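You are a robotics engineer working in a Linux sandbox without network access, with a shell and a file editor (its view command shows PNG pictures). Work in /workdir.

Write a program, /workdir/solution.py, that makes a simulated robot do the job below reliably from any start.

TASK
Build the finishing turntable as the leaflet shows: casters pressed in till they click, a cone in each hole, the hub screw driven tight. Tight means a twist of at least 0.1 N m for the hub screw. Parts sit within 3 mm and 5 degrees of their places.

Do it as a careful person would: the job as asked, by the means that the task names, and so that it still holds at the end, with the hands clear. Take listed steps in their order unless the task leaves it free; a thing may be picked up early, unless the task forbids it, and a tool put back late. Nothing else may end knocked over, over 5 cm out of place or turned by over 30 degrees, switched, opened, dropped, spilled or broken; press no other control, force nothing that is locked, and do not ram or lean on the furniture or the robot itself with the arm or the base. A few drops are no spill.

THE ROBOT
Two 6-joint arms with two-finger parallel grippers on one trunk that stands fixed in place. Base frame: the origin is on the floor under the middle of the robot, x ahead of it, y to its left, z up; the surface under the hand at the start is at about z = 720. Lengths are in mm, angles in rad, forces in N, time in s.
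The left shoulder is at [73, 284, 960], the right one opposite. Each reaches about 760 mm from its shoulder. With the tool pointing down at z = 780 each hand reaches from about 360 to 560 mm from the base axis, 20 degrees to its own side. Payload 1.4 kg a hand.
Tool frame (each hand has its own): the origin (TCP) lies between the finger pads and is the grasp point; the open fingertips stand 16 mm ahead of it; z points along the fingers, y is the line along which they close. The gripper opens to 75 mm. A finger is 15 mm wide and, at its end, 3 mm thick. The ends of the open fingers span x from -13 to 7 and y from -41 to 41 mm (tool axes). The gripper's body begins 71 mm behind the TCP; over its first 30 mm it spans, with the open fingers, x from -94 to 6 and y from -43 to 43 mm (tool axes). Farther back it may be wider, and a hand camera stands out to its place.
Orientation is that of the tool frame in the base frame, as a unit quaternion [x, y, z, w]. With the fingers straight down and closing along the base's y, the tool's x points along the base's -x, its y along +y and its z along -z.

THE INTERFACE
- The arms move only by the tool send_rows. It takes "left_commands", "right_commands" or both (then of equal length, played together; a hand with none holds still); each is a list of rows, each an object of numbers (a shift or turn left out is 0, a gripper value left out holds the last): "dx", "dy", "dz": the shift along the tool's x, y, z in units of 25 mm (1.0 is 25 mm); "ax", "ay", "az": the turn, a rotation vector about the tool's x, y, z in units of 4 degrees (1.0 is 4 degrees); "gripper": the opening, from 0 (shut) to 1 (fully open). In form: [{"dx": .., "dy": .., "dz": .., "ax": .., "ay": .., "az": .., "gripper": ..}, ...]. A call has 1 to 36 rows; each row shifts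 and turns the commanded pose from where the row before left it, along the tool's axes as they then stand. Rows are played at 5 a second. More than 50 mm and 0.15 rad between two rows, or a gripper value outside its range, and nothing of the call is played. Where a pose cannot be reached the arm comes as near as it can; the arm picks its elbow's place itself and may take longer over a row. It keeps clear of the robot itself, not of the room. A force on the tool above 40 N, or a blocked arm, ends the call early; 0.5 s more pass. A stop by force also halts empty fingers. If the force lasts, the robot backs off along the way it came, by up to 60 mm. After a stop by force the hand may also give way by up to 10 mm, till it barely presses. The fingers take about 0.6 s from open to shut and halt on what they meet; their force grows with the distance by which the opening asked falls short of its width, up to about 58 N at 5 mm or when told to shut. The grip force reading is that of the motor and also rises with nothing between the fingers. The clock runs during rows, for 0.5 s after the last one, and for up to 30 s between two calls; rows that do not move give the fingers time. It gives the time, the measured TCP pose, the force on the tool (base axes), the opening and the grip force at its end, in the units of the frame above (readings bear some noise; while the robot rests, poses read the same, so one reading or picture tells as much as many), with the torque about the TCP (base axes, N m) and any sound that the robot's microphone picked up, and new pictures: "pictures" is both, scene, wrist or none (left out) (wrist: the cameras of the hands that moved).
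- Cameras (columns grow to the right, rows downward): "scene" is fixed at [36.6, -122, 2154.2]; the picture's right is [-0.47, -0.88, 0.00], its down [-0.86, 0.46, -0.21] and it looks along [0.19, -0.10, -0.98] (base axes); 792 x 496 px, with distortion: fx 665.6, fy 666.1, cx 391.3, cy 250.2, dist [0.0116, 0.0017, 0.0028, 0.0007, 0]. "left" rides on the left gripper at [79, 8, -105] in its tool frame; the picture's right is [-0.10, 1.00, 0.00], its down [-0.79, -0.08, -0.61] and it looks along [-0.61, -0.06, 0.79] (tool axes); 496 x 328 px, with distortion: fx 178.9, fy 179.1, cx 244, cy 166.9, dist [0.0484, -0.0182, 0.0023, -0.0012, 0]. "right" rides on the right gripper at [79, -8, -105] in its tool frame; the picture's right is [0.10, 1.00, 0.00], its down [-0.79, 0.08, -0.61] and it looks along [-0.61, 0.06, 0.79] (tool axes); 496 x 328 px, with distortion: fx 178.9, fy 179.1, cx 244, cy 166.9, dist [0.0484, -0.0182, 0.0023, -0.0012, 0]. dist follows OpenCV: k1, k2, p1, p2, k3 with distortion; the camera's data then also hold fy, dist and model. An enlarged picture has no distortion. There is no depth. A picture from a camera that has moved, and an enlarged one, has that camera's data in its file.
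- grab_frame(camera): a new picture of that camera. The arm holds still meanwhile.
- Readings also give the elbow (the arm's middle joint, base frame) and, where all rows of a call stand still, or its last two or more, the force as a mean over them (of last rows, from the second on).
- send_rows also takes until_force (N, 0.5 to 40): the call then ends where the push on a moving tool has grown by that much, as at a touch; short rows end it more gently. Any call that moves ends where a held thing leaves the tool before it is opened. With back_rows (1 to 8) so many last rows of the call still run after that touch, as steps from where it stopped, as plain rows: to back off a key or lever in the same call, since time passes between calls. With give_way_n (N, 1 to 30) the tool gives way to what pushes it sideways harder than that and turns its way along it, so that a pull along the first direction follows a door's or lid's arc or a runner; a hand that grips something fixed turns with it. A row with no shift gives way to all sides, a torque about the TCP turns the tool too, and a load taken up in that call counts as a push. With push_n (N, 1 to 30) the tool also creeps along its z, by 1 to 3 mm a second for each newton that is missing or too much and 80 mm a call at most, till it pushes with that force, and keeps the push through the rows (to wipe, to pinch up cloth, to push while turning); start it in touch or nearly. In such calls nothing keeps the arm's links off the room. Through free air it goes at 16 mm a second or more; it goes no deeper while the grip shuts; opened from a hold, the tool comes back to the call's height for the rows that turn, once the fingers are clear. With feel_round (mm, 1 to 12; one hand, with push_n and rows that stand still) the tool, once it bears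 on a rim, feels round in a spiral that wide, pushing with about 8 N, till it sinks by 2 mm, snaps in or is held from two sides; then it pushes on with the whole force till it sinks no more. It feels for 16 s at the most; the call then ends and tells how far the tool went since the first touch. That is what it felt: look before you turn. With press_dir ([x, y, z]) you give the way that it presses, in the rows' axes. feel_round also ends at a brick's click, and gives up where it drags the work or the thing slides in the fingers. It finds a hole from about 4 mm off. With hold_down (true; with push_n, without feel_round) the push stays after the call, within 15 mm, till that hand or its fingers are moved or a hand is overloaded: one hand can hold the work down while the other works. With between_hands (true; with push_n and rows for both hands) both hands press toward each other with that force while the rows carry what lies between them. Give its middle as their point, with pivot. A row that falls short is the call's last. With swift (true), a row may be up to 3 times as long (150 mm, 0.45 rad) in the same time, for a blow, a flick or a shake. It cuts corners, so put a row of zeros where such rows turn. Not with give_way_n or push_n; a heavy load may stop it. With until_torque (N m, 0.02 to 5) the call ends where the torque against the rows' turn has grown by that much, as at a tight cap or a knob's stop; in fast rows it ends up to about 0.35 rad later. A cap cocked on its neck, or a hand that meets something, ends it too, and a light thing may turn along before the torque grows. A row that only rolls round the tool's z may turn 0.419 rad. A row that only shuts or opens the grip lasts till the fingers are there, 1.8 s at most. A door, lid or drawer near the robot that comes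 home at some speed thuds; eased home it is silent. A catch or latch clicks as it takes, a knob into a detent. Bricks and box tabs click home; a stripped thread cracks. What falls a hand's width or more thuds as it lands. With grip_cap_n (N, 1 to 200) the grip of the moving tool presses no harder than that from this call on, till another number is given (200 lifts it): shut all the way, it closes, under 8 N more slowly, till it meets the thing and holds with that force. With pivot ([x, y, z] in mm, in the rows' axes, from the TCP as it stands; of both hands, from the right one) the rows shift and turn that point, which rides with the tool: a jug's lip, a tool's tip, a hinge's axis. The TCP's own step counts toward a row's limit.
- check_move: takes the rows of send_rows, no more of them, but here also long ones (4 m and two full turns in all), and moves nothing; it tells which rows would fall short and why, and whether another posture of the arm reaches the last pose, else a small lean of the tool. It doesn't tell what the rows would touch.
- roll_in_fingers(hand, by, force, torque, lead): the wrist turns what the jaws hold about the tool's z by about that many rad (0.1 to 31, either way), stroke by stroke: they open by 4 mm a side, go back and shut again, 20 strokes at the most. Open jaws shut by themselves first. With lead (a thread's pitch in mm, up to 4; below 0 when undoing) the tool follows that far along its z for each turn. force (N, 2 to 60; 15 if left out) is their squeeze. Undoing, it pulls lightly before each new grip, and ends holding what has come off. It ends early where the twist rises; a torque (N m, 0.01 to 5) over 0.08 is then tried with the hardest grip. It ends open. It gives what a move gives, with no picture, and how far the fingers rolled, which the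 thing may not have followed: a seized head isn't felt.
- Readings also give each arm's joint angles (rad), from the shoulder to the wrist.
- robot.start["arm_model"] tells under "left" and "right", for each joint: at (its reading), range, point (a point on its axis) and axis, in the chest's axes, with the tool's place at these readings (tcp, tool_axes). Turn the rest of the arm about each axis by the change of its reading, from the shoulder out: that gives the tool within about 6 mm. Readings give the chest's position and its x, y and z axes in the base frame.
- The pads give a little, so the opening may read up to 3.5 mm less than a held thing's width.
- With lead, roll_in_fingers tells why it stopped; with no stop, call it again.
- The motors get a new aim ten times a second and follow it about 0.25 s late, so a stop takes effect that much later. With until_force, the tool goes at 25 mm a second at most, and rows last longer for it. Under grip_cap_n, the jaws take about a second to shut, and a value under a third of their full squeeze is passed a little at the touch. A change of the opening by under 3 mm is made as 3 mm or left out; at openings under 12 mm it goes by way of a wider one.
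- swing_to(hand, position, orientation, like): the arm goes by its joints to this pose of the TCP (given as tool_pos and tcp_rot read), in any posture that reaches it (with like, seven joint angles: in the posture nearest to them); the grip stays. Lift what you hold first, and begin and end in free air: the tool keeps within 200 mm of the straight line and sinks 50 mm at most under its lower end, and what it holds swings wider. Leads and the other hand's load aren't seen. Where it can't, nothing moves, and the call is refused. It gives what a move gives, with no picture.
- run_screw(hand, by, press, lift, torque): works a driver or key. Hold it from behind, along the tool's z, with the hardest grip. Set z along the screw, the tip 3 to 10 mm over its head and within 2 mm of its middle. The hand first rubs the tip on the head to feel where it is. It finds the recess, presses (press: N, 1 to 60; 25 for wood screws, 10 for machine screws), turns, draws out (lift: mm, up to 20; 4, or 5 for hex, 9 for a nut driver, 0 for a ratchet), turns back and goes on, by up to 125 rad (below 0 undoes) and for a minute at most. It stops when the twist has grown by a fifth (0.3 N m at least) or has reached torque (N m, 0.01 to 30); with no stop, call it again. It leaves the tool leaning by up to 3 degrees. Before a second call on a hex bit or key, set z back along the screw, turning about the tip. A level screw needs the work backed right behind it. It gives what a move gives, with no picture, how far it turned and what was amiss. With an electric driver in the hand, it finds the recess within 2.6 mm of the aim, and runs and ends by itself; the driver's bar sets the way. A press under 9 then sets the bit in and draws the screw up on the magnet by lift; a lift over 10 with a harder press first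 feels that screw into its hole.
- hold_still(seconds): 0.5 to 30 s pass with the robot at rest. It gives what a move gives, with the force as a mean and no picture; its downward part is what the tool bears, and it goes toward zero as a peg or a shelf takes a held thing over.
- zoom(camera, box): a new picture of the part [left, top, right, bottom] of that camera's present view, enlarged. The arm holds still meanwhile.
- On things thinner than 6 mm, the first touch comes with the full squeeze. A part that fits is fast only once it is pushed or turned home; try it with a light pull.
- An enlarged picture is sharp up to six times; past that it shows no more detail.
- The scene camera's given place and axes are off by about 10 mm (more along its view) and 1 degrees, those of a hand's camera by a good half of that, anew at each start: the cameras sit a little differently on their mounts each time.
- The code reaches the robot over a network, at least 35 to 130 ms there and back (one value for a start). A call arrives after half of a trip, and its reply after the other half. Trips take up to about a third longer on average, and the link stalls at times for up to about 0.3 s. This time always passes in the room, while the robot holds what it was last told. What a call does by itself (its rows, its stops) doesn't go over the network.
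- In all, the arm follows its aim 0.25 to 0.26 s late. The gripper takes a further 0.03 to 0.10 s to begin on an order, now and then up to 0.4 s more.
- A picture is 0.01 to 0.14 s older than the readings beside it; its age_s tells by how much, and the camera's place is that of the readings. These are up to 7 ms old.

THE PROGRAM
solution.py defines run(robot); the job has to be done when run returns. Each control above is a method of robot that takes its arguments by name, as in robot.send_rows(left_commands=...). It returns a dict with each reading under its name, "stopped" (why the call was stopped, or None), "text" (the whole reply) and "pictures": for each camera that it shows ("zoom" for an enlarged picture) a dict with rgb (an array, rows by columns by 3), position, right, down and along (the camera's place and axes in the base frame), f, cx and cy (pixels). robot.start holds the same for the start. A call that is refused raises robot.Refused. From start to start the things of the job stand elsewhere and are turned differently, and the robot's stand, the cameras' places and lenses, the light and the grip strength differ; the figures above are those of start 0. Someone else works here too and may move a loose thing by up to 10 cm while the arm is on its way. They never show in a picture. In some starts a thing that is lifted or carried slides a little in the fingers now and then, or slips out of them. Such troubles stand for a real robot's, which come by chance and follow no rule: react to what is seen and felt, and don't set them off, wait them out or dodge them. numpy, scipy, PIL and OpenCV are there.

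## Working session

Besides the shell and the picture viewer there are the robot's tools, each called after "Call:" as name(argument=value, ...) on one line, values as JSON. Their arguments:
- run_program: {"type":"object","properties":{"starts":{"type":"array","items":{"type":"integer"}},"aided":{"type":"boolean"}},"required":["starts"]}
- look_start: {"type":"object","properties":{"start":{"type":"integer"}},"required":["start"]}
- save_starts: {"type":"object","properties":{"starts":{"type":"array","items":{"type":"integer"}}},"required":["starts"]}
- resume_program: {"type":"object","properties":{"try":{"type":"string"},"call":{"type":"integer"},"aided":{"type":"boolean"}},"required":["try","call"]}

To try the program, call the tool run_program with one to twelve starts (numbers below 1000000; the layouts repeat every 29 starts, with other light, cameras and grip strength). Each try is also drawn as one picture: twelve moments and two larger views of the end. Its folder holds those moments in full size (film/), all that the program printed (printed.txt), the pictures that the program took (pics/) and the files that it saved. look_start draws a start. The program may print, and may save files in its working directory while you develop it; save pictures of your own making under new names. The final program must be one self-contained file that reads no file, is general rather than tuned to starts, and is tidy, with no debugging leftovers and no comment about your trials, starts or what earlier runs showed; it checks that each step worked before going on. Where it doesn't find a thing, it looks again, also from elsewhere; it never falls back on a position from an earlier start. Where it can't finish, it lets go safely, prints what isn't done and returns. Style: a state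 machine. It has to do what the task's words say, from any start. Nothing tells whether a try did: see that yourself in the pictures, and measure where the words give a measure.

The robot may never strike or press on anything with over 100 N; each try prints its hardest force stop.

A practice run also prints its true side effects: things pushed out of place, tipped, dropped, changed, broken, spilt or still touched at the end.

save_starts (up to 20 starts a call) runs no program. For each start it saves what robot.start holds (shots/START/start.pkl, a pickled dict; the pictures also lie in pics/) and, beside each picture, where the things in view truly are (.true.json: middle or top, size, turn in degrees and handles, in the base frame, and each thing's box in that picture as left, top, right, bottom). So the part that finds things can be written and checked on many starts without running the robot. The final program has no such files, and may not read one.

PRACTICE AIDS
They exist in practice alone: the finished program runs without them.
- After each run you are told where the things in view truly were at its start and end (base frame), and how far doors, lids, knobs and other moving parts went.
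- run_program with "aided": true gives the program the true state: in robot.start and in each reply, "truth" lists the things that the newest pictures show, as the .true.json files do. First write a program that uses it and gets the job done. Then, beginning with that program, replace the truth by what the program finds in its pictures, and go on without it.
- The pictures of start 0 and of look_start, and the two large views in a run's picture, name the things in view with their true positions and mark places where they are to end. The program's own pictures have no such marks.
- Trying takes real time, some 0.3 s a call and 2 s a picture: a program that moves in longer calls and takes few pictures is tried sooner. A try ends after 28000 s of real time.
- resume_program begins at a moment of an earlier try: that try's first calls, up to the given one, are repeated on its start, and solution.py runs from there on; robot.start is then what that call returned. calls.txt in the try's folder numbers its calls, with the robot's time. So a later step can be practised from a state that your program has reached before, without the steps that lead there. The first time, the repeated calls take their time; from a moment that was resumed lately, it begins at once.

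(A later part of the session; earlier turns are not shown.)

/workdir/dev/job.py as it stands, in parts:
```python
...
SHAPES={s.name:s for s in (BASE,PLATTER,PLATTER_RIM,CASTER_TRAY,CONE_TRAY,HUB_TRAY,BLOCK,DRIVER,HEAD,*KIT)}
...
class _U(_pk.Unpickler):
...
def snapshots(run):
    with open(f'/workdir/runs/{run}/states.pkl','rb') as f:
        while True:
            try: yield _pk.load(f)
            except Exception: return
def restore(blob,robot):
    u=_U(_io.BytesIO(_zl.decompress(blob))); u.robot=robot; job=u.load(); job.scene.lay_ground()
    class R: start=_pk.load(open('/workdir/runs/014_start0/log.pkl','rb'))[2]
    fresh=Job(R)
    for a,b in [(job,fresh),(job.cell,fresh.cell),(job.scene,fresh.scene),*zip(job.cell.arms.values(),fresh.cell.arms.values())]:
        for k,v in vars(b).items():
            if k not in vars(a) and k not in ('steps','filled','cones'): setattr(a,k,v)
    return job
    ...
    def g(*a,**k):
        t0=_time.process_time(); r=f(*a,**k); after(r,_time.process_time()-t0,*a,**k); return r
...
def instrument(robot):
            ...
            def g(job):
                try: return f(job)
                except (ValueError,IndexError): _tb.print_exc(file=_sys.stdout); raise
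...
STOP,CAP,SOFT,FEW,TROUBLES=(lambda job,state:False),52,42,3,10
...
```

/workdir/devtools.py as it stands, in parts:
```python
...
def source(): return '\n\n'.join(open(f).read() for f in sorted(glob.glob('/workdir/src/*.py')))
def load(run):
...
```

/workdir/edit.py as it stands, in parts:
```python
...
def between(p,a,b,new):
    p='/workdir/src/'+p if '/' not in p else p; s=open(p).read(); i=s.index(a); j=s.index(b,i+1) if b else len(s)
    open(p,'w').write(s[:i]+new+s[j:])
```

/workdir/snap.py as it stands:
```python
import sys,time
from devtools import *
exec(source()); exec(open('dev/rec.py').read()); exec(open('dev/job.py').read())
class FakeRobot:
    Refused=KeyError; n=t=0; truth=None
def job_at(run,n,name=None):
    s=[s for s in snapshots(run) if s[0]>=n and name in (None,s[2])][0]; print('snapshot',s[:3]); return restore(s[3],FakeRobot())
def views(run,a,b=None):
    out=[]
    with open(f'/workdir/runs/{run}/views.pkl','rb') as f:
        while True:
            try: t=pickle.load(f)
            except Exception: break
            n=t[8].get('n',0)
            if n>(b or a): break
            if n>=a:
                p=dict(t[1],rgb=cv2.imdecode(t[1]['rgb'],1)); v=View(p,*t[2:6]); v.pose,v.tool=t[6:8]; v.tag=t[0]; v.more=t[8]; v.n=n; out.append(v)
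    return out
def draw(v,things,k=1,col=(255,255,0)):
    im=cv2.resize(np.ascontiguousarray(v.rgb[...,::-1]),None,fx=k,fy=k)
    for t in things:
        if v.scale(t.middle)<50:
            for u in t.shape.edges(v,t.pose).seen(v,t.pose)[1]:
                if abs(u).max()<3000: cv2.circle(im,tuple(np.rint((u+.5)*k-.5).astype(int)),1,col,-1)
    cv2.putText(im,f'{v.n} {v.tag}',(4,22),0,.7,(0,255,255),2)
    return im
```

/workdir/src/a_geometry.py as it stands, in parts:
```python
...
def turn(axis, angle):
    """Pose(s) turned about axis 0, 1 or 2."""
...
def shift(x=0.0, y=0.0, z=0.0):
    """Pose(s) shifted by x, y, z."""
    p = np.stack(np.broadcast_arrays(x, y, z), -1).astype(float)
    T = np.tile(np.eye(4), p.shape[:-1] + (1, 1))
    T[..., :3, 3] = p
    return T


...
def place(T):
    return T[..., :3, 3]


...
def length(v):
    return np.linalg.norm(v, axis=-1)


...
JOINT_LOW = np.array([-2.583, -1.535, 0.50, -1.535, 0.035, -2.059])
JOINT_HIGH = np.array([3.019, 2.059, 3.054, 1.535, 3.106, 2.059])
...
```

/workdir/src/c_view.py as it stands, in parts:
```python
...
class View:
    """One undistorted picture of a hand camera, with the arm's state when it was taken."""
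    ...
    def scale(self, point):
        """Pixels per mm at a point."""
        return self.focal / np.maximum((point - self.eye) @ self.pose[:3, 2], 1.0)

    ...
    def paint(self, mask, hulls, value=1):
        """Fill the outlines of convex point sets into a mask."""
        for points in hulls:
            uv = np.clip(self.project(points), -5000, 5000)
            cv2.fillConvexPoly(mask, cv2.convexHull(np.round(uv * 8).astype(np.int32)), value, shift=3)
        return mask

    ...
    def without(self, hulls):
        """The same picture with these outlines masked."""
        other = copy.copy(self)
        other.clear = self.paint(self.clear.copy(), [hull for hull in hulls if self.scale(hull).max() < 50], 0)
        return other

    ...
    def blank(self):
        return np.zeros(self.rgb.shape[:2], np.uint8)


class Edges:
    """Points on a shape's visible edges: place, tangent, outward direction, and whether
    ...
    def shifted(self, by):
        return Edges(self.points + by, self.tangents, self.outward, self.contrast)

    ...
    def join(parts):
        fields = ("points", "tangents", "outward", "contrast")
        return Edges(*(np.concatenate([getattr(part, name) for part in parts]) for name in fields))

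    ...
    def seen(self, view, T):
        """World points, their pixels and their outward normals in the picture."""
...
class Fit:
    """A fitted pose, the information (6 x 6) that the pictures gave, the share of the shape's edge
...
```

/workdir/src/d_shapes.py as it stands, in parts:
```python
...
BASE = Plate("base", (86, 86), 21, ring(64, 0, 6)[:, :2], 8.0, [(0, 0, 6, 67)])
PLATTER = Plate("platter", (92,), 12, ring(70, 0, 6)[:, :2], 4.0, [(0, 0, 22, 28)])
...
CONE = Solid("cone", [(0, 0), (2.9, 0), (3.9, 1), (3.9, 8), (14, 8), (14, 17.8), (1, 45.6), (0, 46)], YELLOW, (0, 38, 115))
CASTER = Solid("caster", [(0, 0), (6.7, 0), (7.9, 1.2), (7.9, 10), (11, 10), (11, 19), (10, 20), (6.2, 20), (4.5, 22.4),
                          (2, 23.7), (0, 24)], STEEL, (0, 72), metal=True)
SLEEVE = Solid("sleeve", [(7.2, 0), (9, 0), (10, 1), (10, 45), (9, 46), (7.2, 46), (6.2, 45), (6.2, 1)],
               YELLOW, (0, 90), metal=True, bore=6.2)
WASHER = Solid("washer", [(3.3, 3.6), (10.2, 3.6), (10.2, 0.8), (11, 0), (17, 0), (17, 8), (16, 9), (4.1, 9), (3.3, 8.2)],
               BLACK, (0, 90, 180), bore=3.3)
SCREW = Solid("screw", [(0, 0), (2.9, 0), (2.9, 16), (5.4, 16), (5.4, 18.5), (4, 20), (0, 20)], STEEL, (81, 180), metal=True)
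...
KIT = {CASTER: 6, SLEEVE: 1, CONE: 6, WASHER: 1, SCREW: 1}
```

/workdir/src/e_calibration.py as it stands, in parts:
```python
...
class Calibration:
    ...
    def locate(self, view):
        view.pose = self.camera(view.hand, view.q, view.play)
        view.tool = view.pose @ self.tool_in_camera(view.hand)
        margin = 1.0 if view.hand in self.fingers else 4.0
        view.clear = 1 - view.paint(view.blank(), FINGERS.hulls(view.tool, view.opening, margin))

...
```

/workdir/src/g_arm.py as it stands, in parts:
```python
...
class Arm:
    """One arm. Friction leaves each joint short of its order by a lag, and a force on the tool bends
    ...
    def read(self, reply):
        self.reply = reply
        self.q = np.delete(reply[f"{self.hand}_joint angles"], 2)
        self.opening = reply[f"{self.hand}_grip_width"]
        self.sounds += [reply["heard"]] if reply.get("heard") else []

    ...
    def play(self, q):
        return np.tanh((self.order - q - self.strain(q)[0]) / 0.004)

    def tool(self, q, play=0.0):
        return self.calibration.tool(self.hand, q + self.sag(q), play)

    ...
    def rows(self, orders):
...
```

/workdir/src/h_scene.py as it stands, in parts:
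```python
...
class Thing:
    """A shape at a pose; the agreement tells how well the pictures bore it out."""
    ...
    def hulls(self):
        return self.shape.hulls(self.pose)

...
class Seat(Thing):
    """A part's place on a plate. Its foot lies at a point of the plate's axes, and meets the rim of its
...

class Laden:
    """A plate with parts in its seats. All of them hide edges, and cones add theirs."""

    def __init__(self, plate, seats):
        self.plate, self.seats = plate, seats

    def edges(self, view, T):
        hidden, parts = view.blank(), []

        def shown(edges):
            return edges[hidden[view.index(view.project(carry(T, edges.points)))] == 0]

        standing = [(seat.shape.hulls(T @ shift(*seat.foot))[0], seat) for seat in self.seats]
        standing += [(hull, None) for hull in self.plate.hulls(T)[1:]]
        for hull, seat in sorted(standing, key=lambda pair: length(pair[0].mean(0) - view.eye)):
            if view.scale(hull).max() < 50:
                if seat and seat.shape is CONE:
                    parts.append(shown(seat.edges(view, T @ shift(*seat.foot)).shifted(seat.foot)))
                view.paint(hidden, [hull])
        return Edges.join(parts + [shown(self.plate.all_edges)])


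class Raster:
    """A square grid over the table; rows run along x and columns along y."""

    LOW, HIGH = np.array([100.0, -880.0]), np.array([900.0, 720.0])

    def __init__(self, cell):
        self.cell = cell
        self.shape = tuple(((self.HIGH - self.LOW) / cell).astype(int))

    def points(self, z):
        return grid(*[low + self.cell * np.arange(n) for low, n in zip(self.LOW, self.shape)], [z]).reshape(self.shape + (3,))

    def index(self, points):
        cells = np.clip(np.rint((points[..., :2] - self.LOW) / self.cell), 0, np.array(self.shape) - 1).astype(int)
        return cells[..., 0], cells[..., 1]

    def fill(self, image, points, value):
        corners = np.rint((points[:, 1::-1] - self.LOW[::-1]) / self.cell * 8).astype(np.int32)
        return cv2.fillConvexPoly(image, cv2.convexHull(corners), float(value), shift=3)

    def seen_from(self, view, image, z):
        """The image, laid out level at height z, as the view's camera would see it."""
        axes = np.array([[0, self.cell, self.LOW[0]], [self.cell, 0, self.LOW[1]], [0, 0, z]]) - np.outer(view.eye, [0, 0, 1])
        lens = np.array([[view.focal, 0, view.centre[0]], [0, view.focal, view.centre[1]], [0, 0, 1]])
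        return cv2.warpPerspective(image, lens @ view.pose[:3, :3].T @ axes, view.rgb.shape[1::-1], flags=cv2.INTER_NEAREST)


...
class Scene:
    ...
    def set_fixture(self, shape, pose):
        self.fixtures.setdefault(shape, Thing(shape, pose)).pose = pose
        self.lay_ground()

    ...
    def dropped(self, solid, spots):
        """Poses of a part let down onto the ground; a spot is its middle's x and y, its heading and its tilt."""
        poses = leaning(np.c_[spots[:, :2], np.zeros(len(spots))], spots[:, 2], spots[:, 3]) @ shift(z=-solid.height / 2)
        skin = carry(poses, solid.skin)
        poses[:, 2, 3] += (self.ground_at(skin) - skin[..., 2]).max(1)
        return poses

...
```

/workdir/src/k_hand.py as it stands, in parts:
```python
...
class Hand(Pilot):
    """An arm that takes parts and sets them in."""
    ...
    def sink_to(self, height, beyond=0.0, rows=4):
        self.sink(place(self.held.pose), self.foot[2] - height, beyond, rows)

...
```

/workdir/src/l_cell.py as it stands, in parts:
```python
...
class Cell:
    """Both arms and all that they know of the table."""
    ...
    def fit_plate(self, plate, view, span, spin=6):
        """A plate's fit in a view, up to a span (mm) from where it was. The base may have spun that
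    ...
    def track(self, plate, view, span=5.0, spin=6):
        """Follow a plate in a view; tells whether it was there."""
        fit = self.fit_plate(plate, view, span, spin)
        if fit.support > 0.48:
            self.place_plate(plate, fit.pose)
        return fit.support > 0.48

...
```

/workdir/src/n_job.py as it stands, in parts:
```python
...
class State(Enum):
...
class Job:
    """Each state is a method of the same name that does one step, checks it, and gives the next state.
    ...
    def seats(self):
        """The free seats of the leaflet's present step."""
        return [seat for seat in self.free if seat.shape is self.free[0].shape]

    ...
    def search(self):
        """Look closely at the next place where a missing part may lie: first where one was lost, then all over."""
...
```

View /workdir/view/a.png

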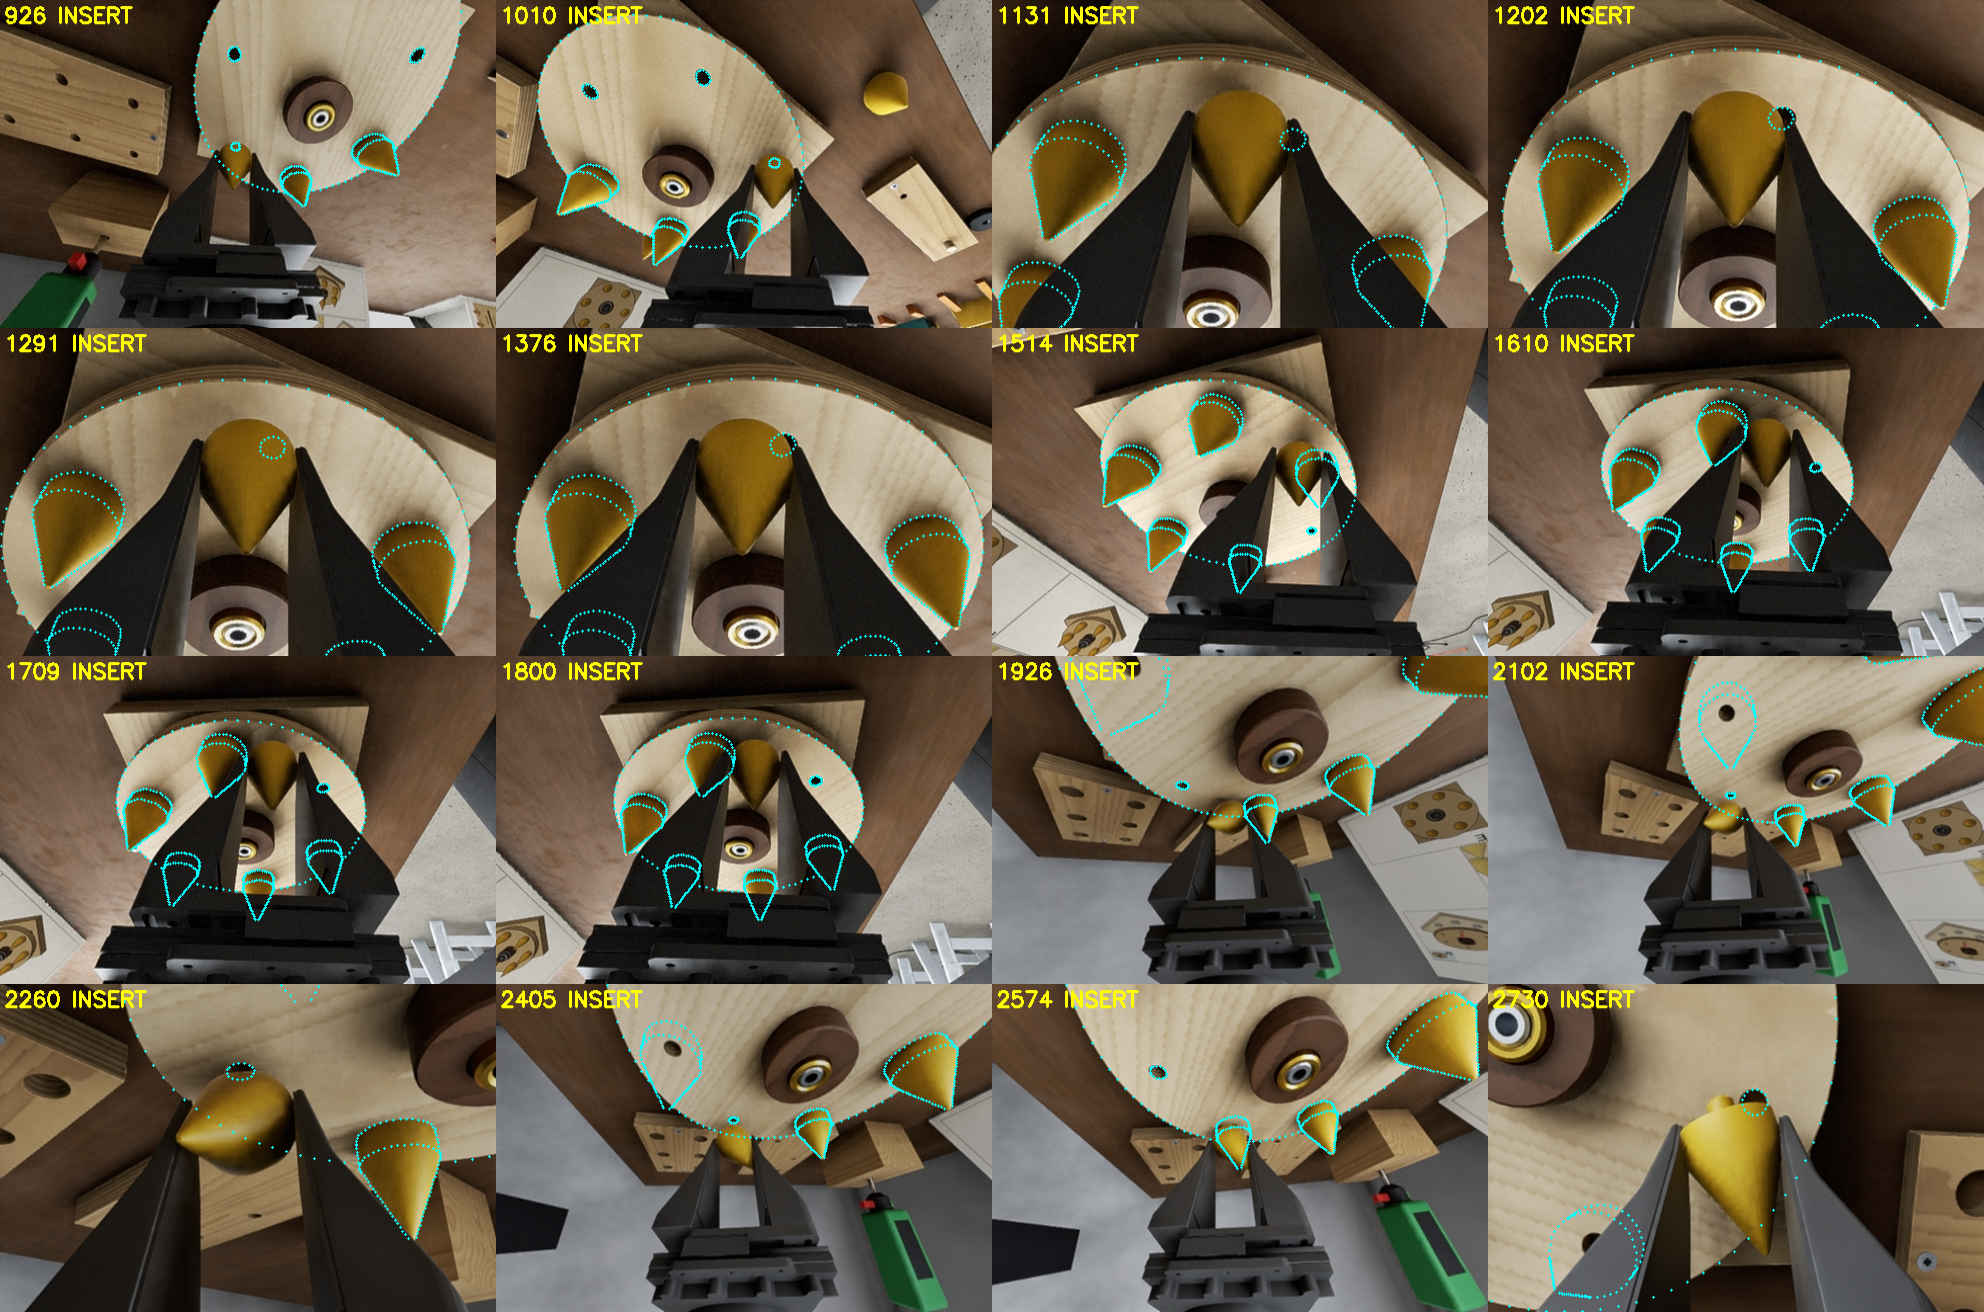

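```bash
cd /workdir && cat > p4.py <<'EOF'
from edit import *
between('src/h_scene.py','class Laden:','class Raster:','''class Laden:
    """A plate with parts in its seats. All of them hide edges, and cones add their outlines."""

    def __init__(self, plate, seats):
        self.plate, self.seats = plate, seats

    def edges(self, view, T):
        hidden, parts = view.blank(), []

        def shown(edges, outside=0.0):
            _, uv, normal = edges.seen(view, T)
            return edges[hidden[view.index(uv + outside * normal)] == 0]

        standing = [(seat.shape.hulls(T @ shift(*seat.foot))[0], seat) for seat in self.seats]
        standing += [(hull, None) for hull in self.plate.hulls(T)[1:]]
        for hull, seat in sorted(standing, key=lambda pair: length(pair[0].mean(0) - view.eye)):
            if view.scale(hull).max() < 50:
                view.paint(hidden, [hull])
                if seat and seat.shape is CONE:
                    parts.append(shown(seat.edges(view, T @ shift(*seat.foot)).shifted(seat.foot), 2.0))
        return Edges.join(parts + [shown(self.plate.all_edges)])


''')
EOF
cat edit.py; python p4.py; sed -n '/^class Laden/,/^class Raster/p' src/h_scene.py | tail -8
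cat > t32.py <<'EOF'
exec(open('snap.py').read())
plate={'P':PLATTER,'B':BASE}[sys.argv[1]]; rng=np.random.default_rng(0)
for spec in sys.argv[2:]:
    run,a,b,stride=spec.split(':'); a,b,stride=int(a),int(b),int(stride)
    S=list(snapshots(run)); last=None;k=0; good=[];bad=[]
    for v in views(run,a,b):
        if v.tag not in('INSERT','CHECK','CARRY','CLICK'): continue
        s=[s for s in S if s[0]<v.n][-1]
        if last!=s[0]: job=restore(s[3],FakeRobot()); last=s[0]
        sc=job.scene
        if plate not in sc.fixtures or v.scale(sc.fixtures[plate].middle)*200>v.size[0]*1.2: continue
        k+=1
        if k%stride: continue
        for arm in job.cell.arms.values(): arm.held=None
        if v.more.get('held'): v=v.without(SHAPES[v.more['held'][0]].hulls(v.tool@v.more['held'][1]))
        f=job.cell.fit_plate(plate,v,8); good.append((f.support,v.n))
        p=sc.fixtures[plate].pose
        for _ in range(2):
            a=rng.uniform(0,7); r=rng.uniform(22,60)
            sc.fixtures[plate].pose=shift(r*np.cos(a),r*np.sin(a))@p@turn(2,rng.uniform(-.2,.2)); g=job.cell.fit_plate(plate,v,8)
            if length(place(g.pose)-place(f.pose))>4: bad.append((g.support,v.n))
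        sc.fixtures[plate].pose=p
    print(run,len(good),'good',np.percentile([g[0] for g in good],[0,5,25,50,100]).round(2),[(round(a,2),b) for a,b in sorted(good)[:4]],'bad',np.percentile([g[0] for g in bad],[50,90,97,100]).round(2))
EOF
python t32.py P 029_start1:700:1900:5 029_start1:3880:5300:8 029_start0:887:1070:2 029_start5:600:3000:8 & python t32.py B 029_start1:60:700:3 029_start0:60:620:3 029_start5:60:600:3 029_start3:60:230:2; wait
```

```text
def sub(p,*pairs):
    p='/workdir/src/'+p if '/' not in p else p; s=open(p).read()
    for a,b in pairs:
        assert a in s,(p,a)
        s=s.replace(a,b)
    open(p,'w').write(s)
def between(p,a,b,new):
    p='/workdir/src/'+p if '/' not in p else p; s=open(p).read(); i=s.index(a); j=s.index(b,i+1) if b else len(s)
    open(p,'w').write(s[:i]+new+s[j:])
            if view.scale(hull).max() < 50:
                view.paint(hidden, [hull])
                if seat and seat.shape is CONE:
                    parts.append(shown(seat.edges(view, T @ shift(*seat.foot)).shifted(seat.foot), 2.0))
        return Edges.join(parts + [shown(self.plate.all_edges)])


class Raster:
029_start1 25 good [0.78 0.81 0.84 0.88 0.98] [(0.78, 540), (0.81, 579), (0.81, 427), (0.82, 595)] bad [0.13 0.28 0.38 0.48]
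029_start0 24 good [0.74 0.78 0.83 0.85 0.95] [(0.74, 468), (0.78, 452), (0.79, 566), (0.82, 585)] bad [0.14 0.38 0.4  0.46]
029_start5 16 good [0.71 0.72 0.78 0.83 0.9 ] [(0.71, 208), (0.73, 422), (0.73, 401), (0.75, 379)] bad [0.12 0.29 0.33 0.34]
029_start3 8 good [0.78 0.78 0.81 0.83 0.87] [(0.78, 142), (0.79, 128), (0.82, 98), (0.82, 158)] bad [0.12 0.21 0.29 0.35]
029_start1 45 good [0.19 0.23 0.43 0.48 0.95] [(0.19, 1601), (0.23, 1622), (0.23, 1272), (0.25, 1111)] bad [0.13 0.18 0.24 0.28]
029_start1 18 good [0.06 0.15 0.4  0.48 0.66] [(0.06, 4601), (0.17, 3983), (0.18, 5196), (0.39, 5038)] bad [0.1  0.17 0.18 0.19]
029_start0 8 good [0.76 0.76 0.77 0.79 0.93] [(0.76, 997), (0.76, 1013), (0.77, 1026), (0.77, 951)] bad [0.11 0.17 0.19 0.2 ]
029_start5 32 good [0.   0.   0.65 0.69 0.99] [(0.0, 668), (0.0, 1089), (0.0, 1121), (0.25, 1535)] bad [0.12 0.2  0.24 0.36]
```

```bash
cd /workdir && cat src/e_calibration.py | sed -n 1,75p; cat dev/rec.py
```

```text
# ---------------------------------------------------------------- calibration of the arms

def gravity_torques(points, axes, tool):
    """Torque (N m) of the links' weight about each joint."""
    hand = points[..., 4, :] + 70 * tool[..., :3, 2]
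    middles = [(points[..., k, :] + points[..., k + 1, :]) / 2 for k in (1, 2, 3)] + [points[..., 4, :], hand]
    torques = np.zeros(points.shape[:-1])
    for last, (middle, mass) in enumerate(zip(middles, (1.47, 0.98, 0.47, 0.4, 0.6)), 2):
        moment = np.cross(middle[..., None, :] - points[..., :last, :], [0, 0, -9.81e-3 * mass])
        torques[..., :last] += (moment * axes[..., :last, :]).sum(-1)
    return torques


class Calibration:
    """Where the hands and their cameras truly are, learnt from pictures of the wooden plates.

    Per arm: joint offsets, sag under gravity, gear play, the stand's tilt and shift, and the
    camera's turn and shift on its mount. Each resting place of a plate is solved for as well."""

    MEAN = np.r_[np.zeros(6), 0, .0007, .001, .01, .015, 0, -.003, -.002, -.0005, -.001, -.001, -.001,
                 0, -.01, 0, np.zeros(9)]
    SPREAD = np.r_[.012, .012, .012, .06, .03, .05, 1e-6, .001, .002, .007, .012, 1e-6, np.full(6, .0008),
                   .007, .006, 1e-6, 12, 6, 8, np.full(3, .008), np.full(3, 8.0)]
    SIZE = len(MEAN)
    JOINT_NOISE = 0.0007

    def __init__(self, mounts):
        self.nominal = mounts
        self.values = {hand: self.MEAN.copy() for hand in SIDES}
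        self.fingers = {}
        self.spots, self.sightings, self.latest = [], [], {}

    def mount(self, hand):
        return nudged(self.nominal[hand], self.values[hand][24:])

    def tool_in_camera(self, hand):
        T = inverse(self.mount(hand))
        return placed(T, self.fingers.get(hand, place(T)))

    def find_fingers(self, hand, views):
        """Measure where the fingers are in front of their camera; tells whether their edges were found."""
        views = [view.alone() for view in views]
        start = inverse(self.mount(hand))
        across = np.arange(-14, 14.1, 1.4)
        offsets = grid(across, across, [0.0]) + np.arange(-28, 28.1, 4)[:, None, None] * unit(place(start))
        poses = shift(*offsets.reshape(-1, 3).T) @ start
        scores = sum(edge_score(FINGERS.edges(view, start), poses, view, 1.2) for view in views)
        fit = fit_pose(FINGERS, poses[scores.argmax()], views, spread_matrix(0.3, 8), (2.0, 1.2, 0.8, 0.5), start)
        if fit.support > 0.55:
            self.fingers[hand] = place(fit.pose)
        return fit.support > 0.55

    def frames(self, hand, q, play):
        value, side = self.values[hand], SIDES[hand]
        torques = gravity_torques(*joint_frames(side, q))
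        points, axes, flange = joint_frames(side, q + value[:6] + value[6:12] * torques + value[12:18] * play)
        stand = nudged(shift(*shoulder(side)), value[18:24]) @ shift(*-shoulder(side))
        return carry(stand, points), axes @ stand[:3, :3].T, stand @ flange, torques

    def camera(self, hand, q, play):
        return self.frames(hand, q, play)[2] @ self.mount(hand)

    def tool(self, hand, q, play=0.0):
        return self.camera(hand, q, play) @ self.tool_in_camera(hand)

    def joints(self, hand, T, rounds=4):
        """The joint readings at which the tool truly has the pose(s) T."""
        side = SIDES[hand]
        q = joints_for(side, T)
        for _ in range(rounds):
            q = joints_for(side, T @ inverse(self.tool(hand, q)) @ forward(side, q))
        return q

    def slack(self, hand):
        """How much farther the joints must be read to have moved, owing to their play."""
# ---- development harness
import pickle as _pk, sys as _sys, time as _time, traceback as _tb
np.set_printoptions(precision=2, suppress=True, linewidth=200)
class Recorder:
    def __init__(s, robot):
        s._r = robot; s.Refused = robot.Refused; s.start = robot.start; s.n = 0; s.t = 0.0; s.truth = robot.start.get('truth')
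        s._f = open('log.pkl', 'wb'); _pk.dump(('start', {}, robot.start), s._f)
    def __getattr__(s, name):
        fn = getattr(s._r, name)
        def call(**k):
            try: r = fn(**k)
            except s.Refused as e:
                _pk.dump((name, k, str(e)), s._f); s._f.flush(); print('REFUSED', name, e); raise
            s.n += 1; s.t = r.get('time_s', s.t); s.last = r
            if 'truth' in r and r['truth']: s.truth = r['truth']
            d = dict(r)
            if 'pictures' in d: d['pictures'] = {c: dict(p, rgb=cv2.imencode('.png', p['rgb'])[1]) for c, p in r['pictures'].items()}
            _pk.dump((name, k, d), s._f); s._f.flush()
            return r
        return call
def extra(reply):
    keys=('time_s','left_','right_','chest','truth')
    return ' | '.join(l for l in reply['text'].split('\n') if not l.startswith(keys))
def keep(tag, view, **more):
    with open('views.pkl','ab') as f:
        _pk.dump((tag, dict(rgb=cv2.imencode('.png', view.rgb)[1], f=view.focal, cx=view.centre[0], cy=view.centre[1]), view.hand, view.q, view.play, view.opening, view.pose, view.tool, more), f)
def run(robot):
    _sys.stdout=open('out.txt','w',buffering=1)
    robot=Recorder(robot)
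    try: go(robot)
    except Exception: _tb.print_exc(file=_sys.stdout)
```

```bash
cd /workdir && sed -n 76,100p src/e_calibration.py; sed -i "s/^        for arm in job.cell.arms.values(): arm.held=None/        job.cell.calibration.locate(v)\n&/" t32.py; python t32.py P 029_start1:700:1900:5 029_start1:3880:5300:8 &  python t32.py P 029_start0:887:1070:2 029_start5:700:3000:8; wait
```

```text
        return -self.values[hand][12:18]

    def locate(self, view):
        view.pose = self.camera(view.hand, view.q, view.play)
        view.tool = view.pose @ self.tool_in_camera(view.hand)
        margin = 1.0 if view.hand in self.fingers else 4.0
        view.clear = 1 - view.paint(view.blank(), FINGERS.hulls(view.tool, view.opening, margin))

    def add(self, view, plate, fit):
        """Note a sighting of a plate that lies on the table."""
        if plate not in self.latest:
            self.latest[plate] = len(self.spots)
            self.spots.append(fit.pose)
        spot = self.spots[self.latest[plate]]
        pose, frame = plate.turned_like(fit.pose, spot), np.kron(np.eye(2), view.pose[:3, :3])
        if length(step_between(spot, pose)[:3]) < 0.8:
            self.sightings.append([view.hand, view.q, view.play, self.latest[plate], inverse(view.pose) @ pose,
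                                   frame.T @ fit.information @ frame])

    def split_moved(self):
        """Give a plate a new resting place if its sightings jump at some time; tells whether one did."""
        for plate, spot in self.latest.items():
            own = [s for s in self.sightings if s[3] == spot]
            poses = np.array([self.camera(*s[:3]) @ s[4] for s in own])
            jumps = length(np.diff(place(poses), axis=0))
029_start0 8 good [0.77 0.77 0.77 0.79 0.94] [(0.77, 1013), (0.77, 997), (0.77, 951), (0.78, 1026)] bad [0.12 0.2  0.2  0.2 ]
029_start5 31 good [0.   0.19 0.7  0.73 0.97] [(0.0, 1102), (0.0, 1137), (0.37, 1675), (0.64, 1409)] bad [0.12 0.2  0.25 0.33]
029_start1 45 good [0.4  0.62 0.69 0.73 0.95] [(0.4, 1557), (0.61, 1578), (0.62, 1601), (0.63, 1530)] bad [0.14 0.24 0.27 0.33]
029_start1 18 good [0.18 0.26 0.59 0.6  0.7 ] [(0.18, 5196), (0.28, 4601), (0.57, 3929), (0.58, 4956)] bad [0.09 0.14 0.16 0.2 ]
```

```bash
cd /workdir && cat data.py t8.py | cut -c1-220 | head -70; python - <<'EOF'
import pickle
T=pickle.load(open('truths.pkl','rb')); print(type(T),len(T)); k=list(T)[0]; print(k); 
for t in T[k][:30]: print({a:b for a,b in t.items() if a!='box'})
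EOF
```

```text
from devtools import *
exec(source())
import pickle as _pk,time as _time,os,sys,time
exec(open('/workdir/exp/common.py').read())
class Fake: pass
def start_of(run):
    with open(f'/workdir/runs/{run}/log.pkl','rb') as f: return pickle.load(f)[2]
def blank_cell(run):
    r=Fake(); r.start=start_of(run); return Cell(r)
def load_cell(run,name='cell.pkl'):
    c=blank_cell(run); cal=c.calibration; sc=c.scene
    cal.values,cal.fingers,_,fx,lo,fi,sc.crowded,sc.clutter,sc.wall=pickle.load(open(f'/workdir/runs/{run}/{name}','rb'))
    for n,T in fx: sc.set_fixture(SHAPES[n],T)
    sc.loose=[Thing(SHAPES[n],T) for n,T in lo]; sc.fitted=[Thing(SHAPES[n],T) for n,T in fi]
    return c
RUNS=['013_start11']+sorted(os.path.basename(r) for r in glob.glob('/workdir/runs/014*'))
TRUTH=pickle.load(open('/workdir/truths.pkl','rb'))
def draw(v,things,k=1,col=(255,255,0)):
    im=cv2.resize(np.ascontiguousarray(v.rgb[...,::-1]),None,fx=k,fy=k)
    for t in things:
        if v.scale(t.middle)<50:
            for u in t.shape.edges(v,t.pose).seen(v,t.pose)[1]:
                if abs(u).max()<3000: cv2.circle(im,tuple(np.rint((u+.5)*k-.5).astype(int)),1,col,-1)
    return im
from data import *
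def truth_things(c,run):
    n=int(run.split('start')[1])%29; tr=TRUTH[n]; cal=c.calibration; t={t['name']:t for t in tr}
    P=place(c.scene.fixtures[PLATTER].pose); B=c.scene.fixtures[BASE].pose
    if n==22: F=shift(P[0]-t['turntable platter']['centre'][0],P[1]-t['turntable platter']['centre'][1])
    else: F=truth_frame(c,tr)
    out=[]
    for t in tr:
        if t['name'] in NAMES:
            s=NAMES[t['name']]; p=carry(F,np.array([t['centre']]))[0]; th=Thing(s,leaning(p,0,t['tilt'])@shift(z=-s.height/2)); th.t=t; out.append(th)
    return out
def crop(v,things,P,r=45,size=200):
    k=size/(2*r*v.scale(P)); im=draw(v,things,k); u=v.project(P)*k
    return cv2.getRectSubPix(im,(size,size),(float(u[0]),float(u[1])))
if __name__=='__main__':
  ims=[]; N=0; A={}
  for run in RUNS:
    c=load_cell(run); sc=c.scene; V=[v for v in kept(run,View) if v.tag=='close']; TT=truth_things(c,run)
    for v in V: c.calibration.locate(v)
    for v in V:
        P=v.more['at']; th=min((t for t in TT if t.shape.name==v.more['name']),key=lambda t:length(t.middle-P)); u=v.project(th.middle); m=22*v.scale(th.middle)
        if length(th.middle-P)>25 or (u<m).any() or (u>v.size-m).any(): continue
        t0=time.time(); parts=find_parts(sc,[Evidence(v,sc)],KIT,th.middle,35); dt=time.time()-t0; N+=1
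        p=min(parts,key=lambda p:length(p.middle-th.middle),default=None)
        bad=p is None or p.shape is not th.shape or length(p.middle-th.middle)>10 or abs(tilt_of(p.pose)-th.t['tilt'])>10
        if p and not bad: A.setdefault(p.shape.name,[]).append(p.agreement)
        if bad: print(run,th.shape.name,th.t['tilt'],'->',p and f'{p.shape.name} t{tilt_of(p.pose):.0f} {(p.middle-th.middle).round()} a={p.agreement:.2f}',len(parts),f'{dt:.1f}s'); ims.append(crop(v,parts,th.middle,35,1
  print(N,{k:np.percentile(a,[0,10,50]) for k,a in A.items()})
  mont('view/a.png',ims[:40],8,(160,160))
<class 'dict'> 29
0
{'name': 'turntable base', 'centre': [307.0, -278.0, 753.0], 'size': [172.0, 172.0, 67.0], 'yaw': -97.0, 'tilt': 0, 'foot_top_z': [720.0, 787.0]}
{'name': 'bronze sleeve', 'centre': [296.0, -105.0, 743.0], 'size': [20.0, 20.0, 46.0], 'yaw': -159.0, 'tilt': 0, 'foot_top_z': [720.0, 766.0]}
{'name': 'turntable platter', 'centre': [468.0, 76.0, 734.0], 'size': [184.0, 184.0, 28.0], 'yaw': 76.0, 'tilt': 0, 'foot_top_z': [720.0, 748.0]}
{'name': 'hub washer', 'centre': [234.0, -39.0, 724.0], 'size': [34.0, 34.0, 9.0], 'yaw': 177.0, 'tilt': 0, 'foot_top_z': [720.0, 729.0]}
{'name': 'painting cone', 'centre': [497.0, -128.0, 743.0], 'size': [28.0, 28.0, 46.0], 'yaw': -64.0, 'tilt': 0, 'foot_top_z': [720.0, 766.0]}
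{'name': 'painting cone', 'centre': [590.0, -493.0, 730.0], 'size': [28.0, 28.0, 46.0], 'yaw': 121.0, 'tilt': 115, 'foot_top_z': [703.0, 758.0]}
{'name': 'painting cone', 'centre': [595.0, -528.0, 743.0], 'size': [28.0, 28.0, 46.0], 'yaw': 140.0, 'tilt': 0, 'foot_top_z': [720.0, 766.0]}
{'name': 'painting cone', 'centre': [568.0, -197.0, 743.0], 'size': [28.0, 28.0, 46.0], 'yaw': 105.0, 'tilt': 0, 'foot_top_z': [720.0, 766.0]}
{'name': 'painting cone', 'centre': [507.0, -596.0, 743.0], 'size': [28.0, 28.0, 46.0], 'yaw': 40.0, 'tilt': 0, 'foot_top_z': [720.0, 766.0]}
{'name': 'painting cone', 'centre': [340.0, -625.0, 743.0], 'size': [28.0, 28.0, 46.0], 'yaw': 41.0, 'tilt': 0, 'foot_top_z': [720.0, 766.0]}
{'name': 'ball caster', 'centre': [307.0, -571.0, 732.0], 'size': [22.0, 22.0, 24.0], 'yaw': -16.0, 'tilt': 0, 'foot_top_z': [720.0, 744.0]}
{'name': 'ball caster', 'centre': [412.0, -153.0, 732.0], 'size': [22.0, 22.0, 24.0], 'yaw': 96.0, 'tilt': 0, 'foot_top_z': [720.0, 744.0]}
{'name': 'ball caster', 'centre': [458.0, -255.0, 732.0], 'size': [22.0, 22.0, 24.0], 'yaw': 107.0, 'tilt': 0, 'foot_top_z': [720.0, 744.0]}
{'name': 'ball caster', 'centre': [445.0, -327.0, 732.0], 'size': [22.0, 22.0, 24.0], 'yaw': 103.0, 'tilt': 0, 'foot_top_z': [720.0, 744.0]}
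{'name': 'ball caster', 'centre': [499.0, -281.0, 732.0], 'size': [22.0, 22.0, 24.0], 'yaw': 5.0, 'tilt': 0, 'foot_top_z': [720.0, 744.0]}
{'name': 'ball caster', 'centre': [227.0, -523.0, 732.0], 'size': [22.0, 22.0, 24.0], 'yaw': -143.0, 'tilt': 0, 'foot_top_z': [720.0, 744.0]}
```

```bash
cd /workdir && sed -i 's/fit.support > 0.48/fit.support > 0.5/' src/l_cell.py && cat > mock.py <<'EOF'
"""Kinematic dry run of the state machine with perfect perception."""
import sys,time,pickle,glob,os
from devtools import *
exec(source()); np.set_printoptions(precision=1,suppress=True,linewidth=200)
NAMES={'painting cone':CONE,'ball caster':CASTER,'bronze sleeve':SLEEVE,'hub washer':WASHER,'hub screw':SCREW}
exec(open('dev/rec.py').read().split('class Recorder')[0]); exec(open('dev/job.py').read())
TRUTH=pickle.load(open('truths.pkl','rb'))
class Robot:
    Refused=KeyError; n=0; t=0.; truth=None
def load(run):
    r=Robot(); r.start=pickle.load(open(f'runs/{run}/log.pkl','rb'))[2]; job=Job(r); c=job.cell; sc=c.scene; cal=c.calibration
    if os.path.exists(f'runs/{run}/states.pkl'):
        old=restore(next(snapshots(run))[3],r); o=old.cell
        cal.values,cal.fingers=o.calibration.values,o.calibration.fingers
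        sc.crowded,sc.clutter,sc.wall,sc.littered=o.scene.crowded,o.scene.clutter,o.scene.wall,o.scene.littered
        fx=[(k,t.pose) for k,t in o.scene.fixtures.items()]; sc.loose=[Thing(t.shape,t.pose,t.agreement) for t in o.scene.loose]
    else:
        cal.values,cal.fingers,_,fx,lo,fi,sc.crowded,sc.clutter,sc.wall=pickle.load(open(f'runs/{run}/cell.pkl','rb'))
        fx=[(SHAPES[n],T) for n,T in fx]; sc.loose=[Thing(SHAPES[n],T) for n,T in lo]
    for s,T in fx: sc.set_fixture(s,T)
    for s in KIT:
        n=sum(t.shape is s for t in sc.loose)
        if n<KIT[s]:
            for t in TRUTH[int(run.split('start')[1])%29]:
                if NAMES.get(t['name']) is s and all(length(p.middle-t['centre'])>25 for p in sc.loose if p.shape is s):
                    sc.loose.append(Thing(s,sc.dropped(s,np.array([[*t['centre'][:2],t['yaw'],t['tilt']]]))[0])); print('added',s.name,t['centre'])
    c.survey=None
    for a in c.arms.values(): a.q=a.order=a.parked.copy(); a.anchored=True; a.opening=75; a.reply={'time_s':0}
    return job
def go_to(a,order):
    strain,lag=a.strain(a.q); a.q=np.clip(a.q,order-strain-lag,order-strain+lag); a.order=order
def send(a,orders,opening=None):
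    orders=np.clip(orders,JOINT_LOW,JOINT_HIGH); rows=a.rows(orders); a.robot.n+=1; a.robot.t+=.2*len(rows)+.65
    for o in orders: go_to(a,o)
    if opening is not None: a.opening=max(opening,getattr(a,'w',0))
def swing(a,q): go_to(a,q); a.anchored=True; a.robot.t+=1
def picture(a,box):
    a.robot.n+=1; a.robot.t+=.5
    v=View(dict(rgb=np.zeros((82,124,3),np.uint8),f=100,cx=62,cy=41),a.hand,a.q,a.play(a.q),a.opening); a.calibration.locate(v); return v
Arm.send,Arm.swing,Arm.picture=send,swing,picture
Arm.read=lambda a,r,read=Arm.read: read(a,r) if 'left_grip_width' in r else None
grip=Hand.grip
def grip2(a,p): a.w=p.shape.width-1.5; grip(a,p); a.w=0
Hand.grip=grip2
press=Arm.press
def press2(a,*b): press(a,*b); a.sounds+=['snap','click']
Arm.press=press2
def fit_pose(shape,start,views,*a): return Fit(start,support=.9)
def relocate(sc,part,v): return part.pose
def cone_votes(v,p): return np.full(p.shape[:-2],.5)
def pin(*a): return .9
def find_bit(v,g,s): return g,.9
Cell.notice=lambda *a:None
Cell.fit_plate=lambda c,plate,*a:Fit(c.scene.fixtures[plate].pose,support=.9)
Seat.is_filled=lambda s,v: True
Hand.touch_at=lambda a,h:None
peck=Hand.peck
def peck2(a,rim):
    a.pecks=getattr(a,'pecks',0)+1
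    if a.pecks%3==1: a.sink_to(rim); return 0.
    return max(peck(a,rim),6)
Hand.peck=peck2
def snapshot(*a): pass
STOP=lambda j,s:False
if __name__=='__main__':
    run=sys.argv[1]; os.makedirs(f'runs/m{run}',exist_ok=True); sys.stdout=open(f'runs/m{run}/out.txt','w',buffering=1)
    job=load(run); os.chdir(f'runs/m{run}'); keep=lambda *a,**k:None; CAP=SOFT=999; instrument(job.robot)
    try: job.run(State.CHOOSE)
    except SystemError: pass
    print('END t %.0f calls %d cpu %.0f'%(job.robot.t,job.robot.n,time.process_time()))
EOF
cat > s.py <<'EOF'
import sys,re,glob,os
def summary(run,lo=0,hi=1e9):
    out=[]; cur=None
    for l in open(f'/workdir/runs/{run}/out.txt'):
        l=re.sub(' +',' ',l.rstrip())
        m=re.match(r'#(\d+) (\d+)s cpu(\d+) (\w+) ?(\w*).* (\d+)',l)
        if m:
            n,t,st=int(m[1]),int(m[2]),m[4]
            if st in('CHOOSE','SURVEY') or cur is None: cur=[n,f'#{n} {t}s {m[5][:4]}{m[6]}:']; out.append(cur)
            else: cur[1]+=' '+{'EXAMINE':'E','TAKE':'T','CARRY':'C','INSERT':'I','CLICK':'K','CHECK':'CH','SET_DOWN':'SD','RECOVER':'R','SEARCH':'S'}.get(st,st)
        elif cur is None: continue
        elif l.startswith(' plan'):
            m=re.search(r'(left|right) cost (\S+) (\w+).* t(\d+) slant (\S+)',l); cur[1]+=f'[{m[1][0]}{float(m[2]):.0f}{"" if m[3]=="seat" else " TAB"+m[4]} {m[5]}]' if m else '[none]'
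        elif l.startswith(' peck'): cur[1]+=',%.0f'%float(l.split()[2])
        elif l.startswith(' seat'): cur[1]+='('+l.split()[1][0]+' '.join(l.split()[2:7:2])+')' if 'False' in l or 'REVIEW' not in cur[1] else '.'
        elif l.startswith(' HEARD'): cur[1]+='"'+l.split()[1][:5]
        elif not l.startswith(' ') and not l.startswith('END '): cur[1]+=' !'+l.split(': ',1)[-1].replace('the ','')[:44]+'!'
        elif l.startswith('END t '): out.append([n,l])
    clean=[]
    for n,l in out:
        if not lo<=n<=hi: continue
        m=re.fullmatch(r'#\d+ \d+s (\w+): E\[(\w)(\d+) \S+\] T C\[\w(\d+) \S+\] I((,-?\d+){1,3})( K"snap| CH| CH\(T.{14}\))',l)
        if m and BRIEF and int(m[3])<20: clean.append(f'{m[1]}{m[2]}{m[5]}'); continue
        if clean: print('  ok',' '.join(clean)); clean=[]
        print(re.sub(r'(.{8,90}?)\1{2,}',r'\1 (x)',l)[:330])
    if clean: print('  ok',' '.join(clean))
BRIEF=not os.environ.get('ALL')
for pat in sys.argv[1].split(','):
    for r in sorted(glob.glob(f'/workdir/runs/{pat}'),key=lambda s:(len(s),s)): r=os.path.basename(r); print('==',r); summary(r,*map(float,sys.argv[2:]))
EOF
(timeout 500 python mock.py 029_start1 2>&1 | tail -8) & (timeout 500 python mock.py 029_start0 2>&1 | tail -8); wait; python s.py 'm029*'
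```

```text
== m029_start0
#0 0s cast16: E[r0 0/0] T C[r0 0/0] I,0,6 K
#32 53s cast15: E[r3 30/30] T C[r2 30/30] I,6 K
#59 106s cast14: E[r0 0/0] T C[r0 0/0] I,0,6 K
#91 157s cast13: E[r0 0/0] T C[r0 0/0] I,7 K
#119 206s cast12: E[r0 0/0] T C[r0 0/0] I,0,6 K
#152 260s cast11: E[r1 10/10] T C[r1 10/10] I,6 K
#180 315s slee10: E[r0 0/0] T C[r0 0/0] I,0,8 CH(T0.0 0.0 0.90)
  ok plat9r,8 cone8r,0,6 cone7r,6 cone6r,0,6 cone5r,7 cone4r,0,6
#367 675s cone3: E[r76 TAB115 27/25] T C[r76 TAB115 27/25] SD
#385 726s cone3: E[l67 TAB46 35/34] T C[l68 TAB46 35/34] SD
  ok cone3r,6
#430 830s wash2: REVIEW......
#434 843s wash2: E[l31 40/40] T C[l4 40/40] I,0,13 CH(T0.0 0.0 0.90)
#468 922s scre1: E[r10 41/40] T C[r3 41/40] I,0,7 CH(T0.0 0.0 0.90)
#502 985s 0: FETCH_DRIVER SEAT_BIT !bit didn't go into recess!  (x)R SEAT_BIT GIVE_UP RETURN_DRIVER GIVE_UP FINISH !hub screw isn't tight!
END t 2526 calls 1160 cpu 95
== m029_start1
#0 0s cast16: E[r1 10/10] T C[r0 10/10] I,0,10 K
#32 63s cast15: E[r0 5/5] T C[r0 5/5] I,10 K
#59 126s cast14: E[r0 0/0] T C[r0 0/0] I,0,10 K
#91 184s cast13: E[r1 10/10] T C[r0 10/10] I,8 K
#120 247s cast12: E[r2 20/20] T C[r1 20/20] I,0,8 K
#152 302s cast11: E[l4 25/25] T C[l2 25/25] I,0,11 K
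#186 371s slee10: E[l2 20/20] T C[l1 20/20] I,11 CH(T0.0 0.0 0.90)
  ok plat9l,0,11 cone8r,10 cone7r,0,10 cone6r,10 cone5r,0,8 cone4r,8 cone3r,0,8
#389 750s wash2: REVIEW......
#393 759s wash2: E[l10 10/10] T C[l2 10/10] I,11 CH(T0.0 0.0 0.90)
#421 831s scre1: E[l11 41/40] T C[l5 41/40] I,0,11 CH(T0.0 0.0 0.90)
#456 910s 0: FETCH_DRIVER SEAT_BIT !bit didn't go into recess!  (x)R SEAT_BIT GIVE_UP RETURN_DRIVER GIVE_UP FINISH !hub screw isn't tight!
END t 2753 calls 1109 cpu 74
```

```bash
cd /workdir && grep -n -A14 "SEAT_BIT" runs/m029_start1/out.txt | head -24 | cut -c1-150; grep -A12 "^#.*TAKE" runs/m029_start1/out.txt | head -24 | cut -c1-150; grep "^ *bit" runs/029_start1/out.txt
```

```text
384:#462 925s cpu27 SEAT_BIT  0
385-    plate platter 0.90 sight 0.00 (0.0 0.0 0.0 0.0) #467
386-    pin 0.90
387-    pin 0.90
388-    bit 0.90 vs guess (0.0 0.0 0.0) miss (-0.1 -0.0 26.0) tilt 0.0
389-    steer 0 (0.2 0.3 0.0) -> (0.2 0.3 0.0) tilt 0.0 J3 2.00
390-    pin 0.90
391-    pin 0.90
392-    bit 0.90 vs guess (0.0 0.0 0.0) miss (1.7 0.7 6.0) tilt 0.0
393-    pin 0.90
394-    pin 0.90
395-    bit 0.90 vs guess (0.0 0.0 0.0) miss (-1.8 -1.0 -4.7) tilt 1.5
396-    steer 0 (0.3 0.0 -0.0) -> (0.3 0.0 -0.0) tilt 0.0 J3 2.00
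397-    pin 0.90
398-    pin 0.90
--
491:SEAT_BIT: the bit didn't go into the recess
492-#587 1271s cpu35 RECOVER  0
493:#589 1273s cpu35 SEAT_BIT  0
494-    plate platter 0.90 sight 0.00 (0.0 0.0 0.0 0.0) #595
495-    pin 0.90
496-    pin 0.90
497-    bit 0.90 vs guess (0.0 0.0 0.0) miss (0.0 -0.1 26.0) tilt 0.0
498-    steer 0 (0.2 0.3 0.0) -> (0.2 0.3 0.0) tilt 0.0 J3 2.00
#2 6s cpu3 TAKE caster 16
    reloc (0.0 0.0 0.0)
    reloc (0.0 0.0 0.0)
    steer 1 (0.0 0.1 -3.0) -> (0.2 0.4 0.0)  J3 0.98
    grip 20.5
#10 20s cpu3 CARRY caster 16
    held 0.90 (-1.0 0.0 11.2) lean -9.9 -0.0 h 16.8 w 20.5
    plan 0s right cost 0.4 seat(486 -58 731) t0 slant 10/10 open 20.5
    plate base 0.90 sight 0.00 (0.0 0.0 0.0 0.0) #13
#13 29s cpu3 INSERT caster 16
    held 0.90 (-1.0 0.0 11.2) lean -9.9 -0.0 h 16.8 w 20.5
    plate base 0.90 sight 0.00 (0.0 0.0 0.0 0.0) #16
    steer 1 (0.8 0.4 0.0) -> (0.2 -0.3 0.0) tilt 0.2 J3 0.98
--
#34 75s cpu5 TAKE caster 15
    reloc (0.0 0.0 0.0)
    reloc (0.0 0.0 0.0)
    steer 1 (0.0 -0.1 -3.0) -> (0.0 -0.2 -0.0)  J3 2.49
    grip 20.5
#42 93s cpu5 CARRY caster 15
    held 0.90 (-0.8 -0.0 11.1) lean -4.9 0.0 h 16.9 w 20.5
    plan 0s right cost 0.2 seat(491 -122 731) t0 slant 5/5 open 20.5
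    plate base 0.90 sight 0.00 (0.0 0.0 0.0 0.0) #45
#45 100s cpu5 INSERT caster 15
    bit 0.68 vs guess (5.6 -0.1 2.5) miss (7.7 -4.5 29.0) tilt 1.4
    bit 0.67 vs guess (-1.0 1.6 0.6) miss (0.1 -0.1 0.3) tilt 2.6
    bit 0.68 vs guess (-1.1 0.2 -1.1) miss (-0.0 -0.2 -2.1) tilt 2.9
```

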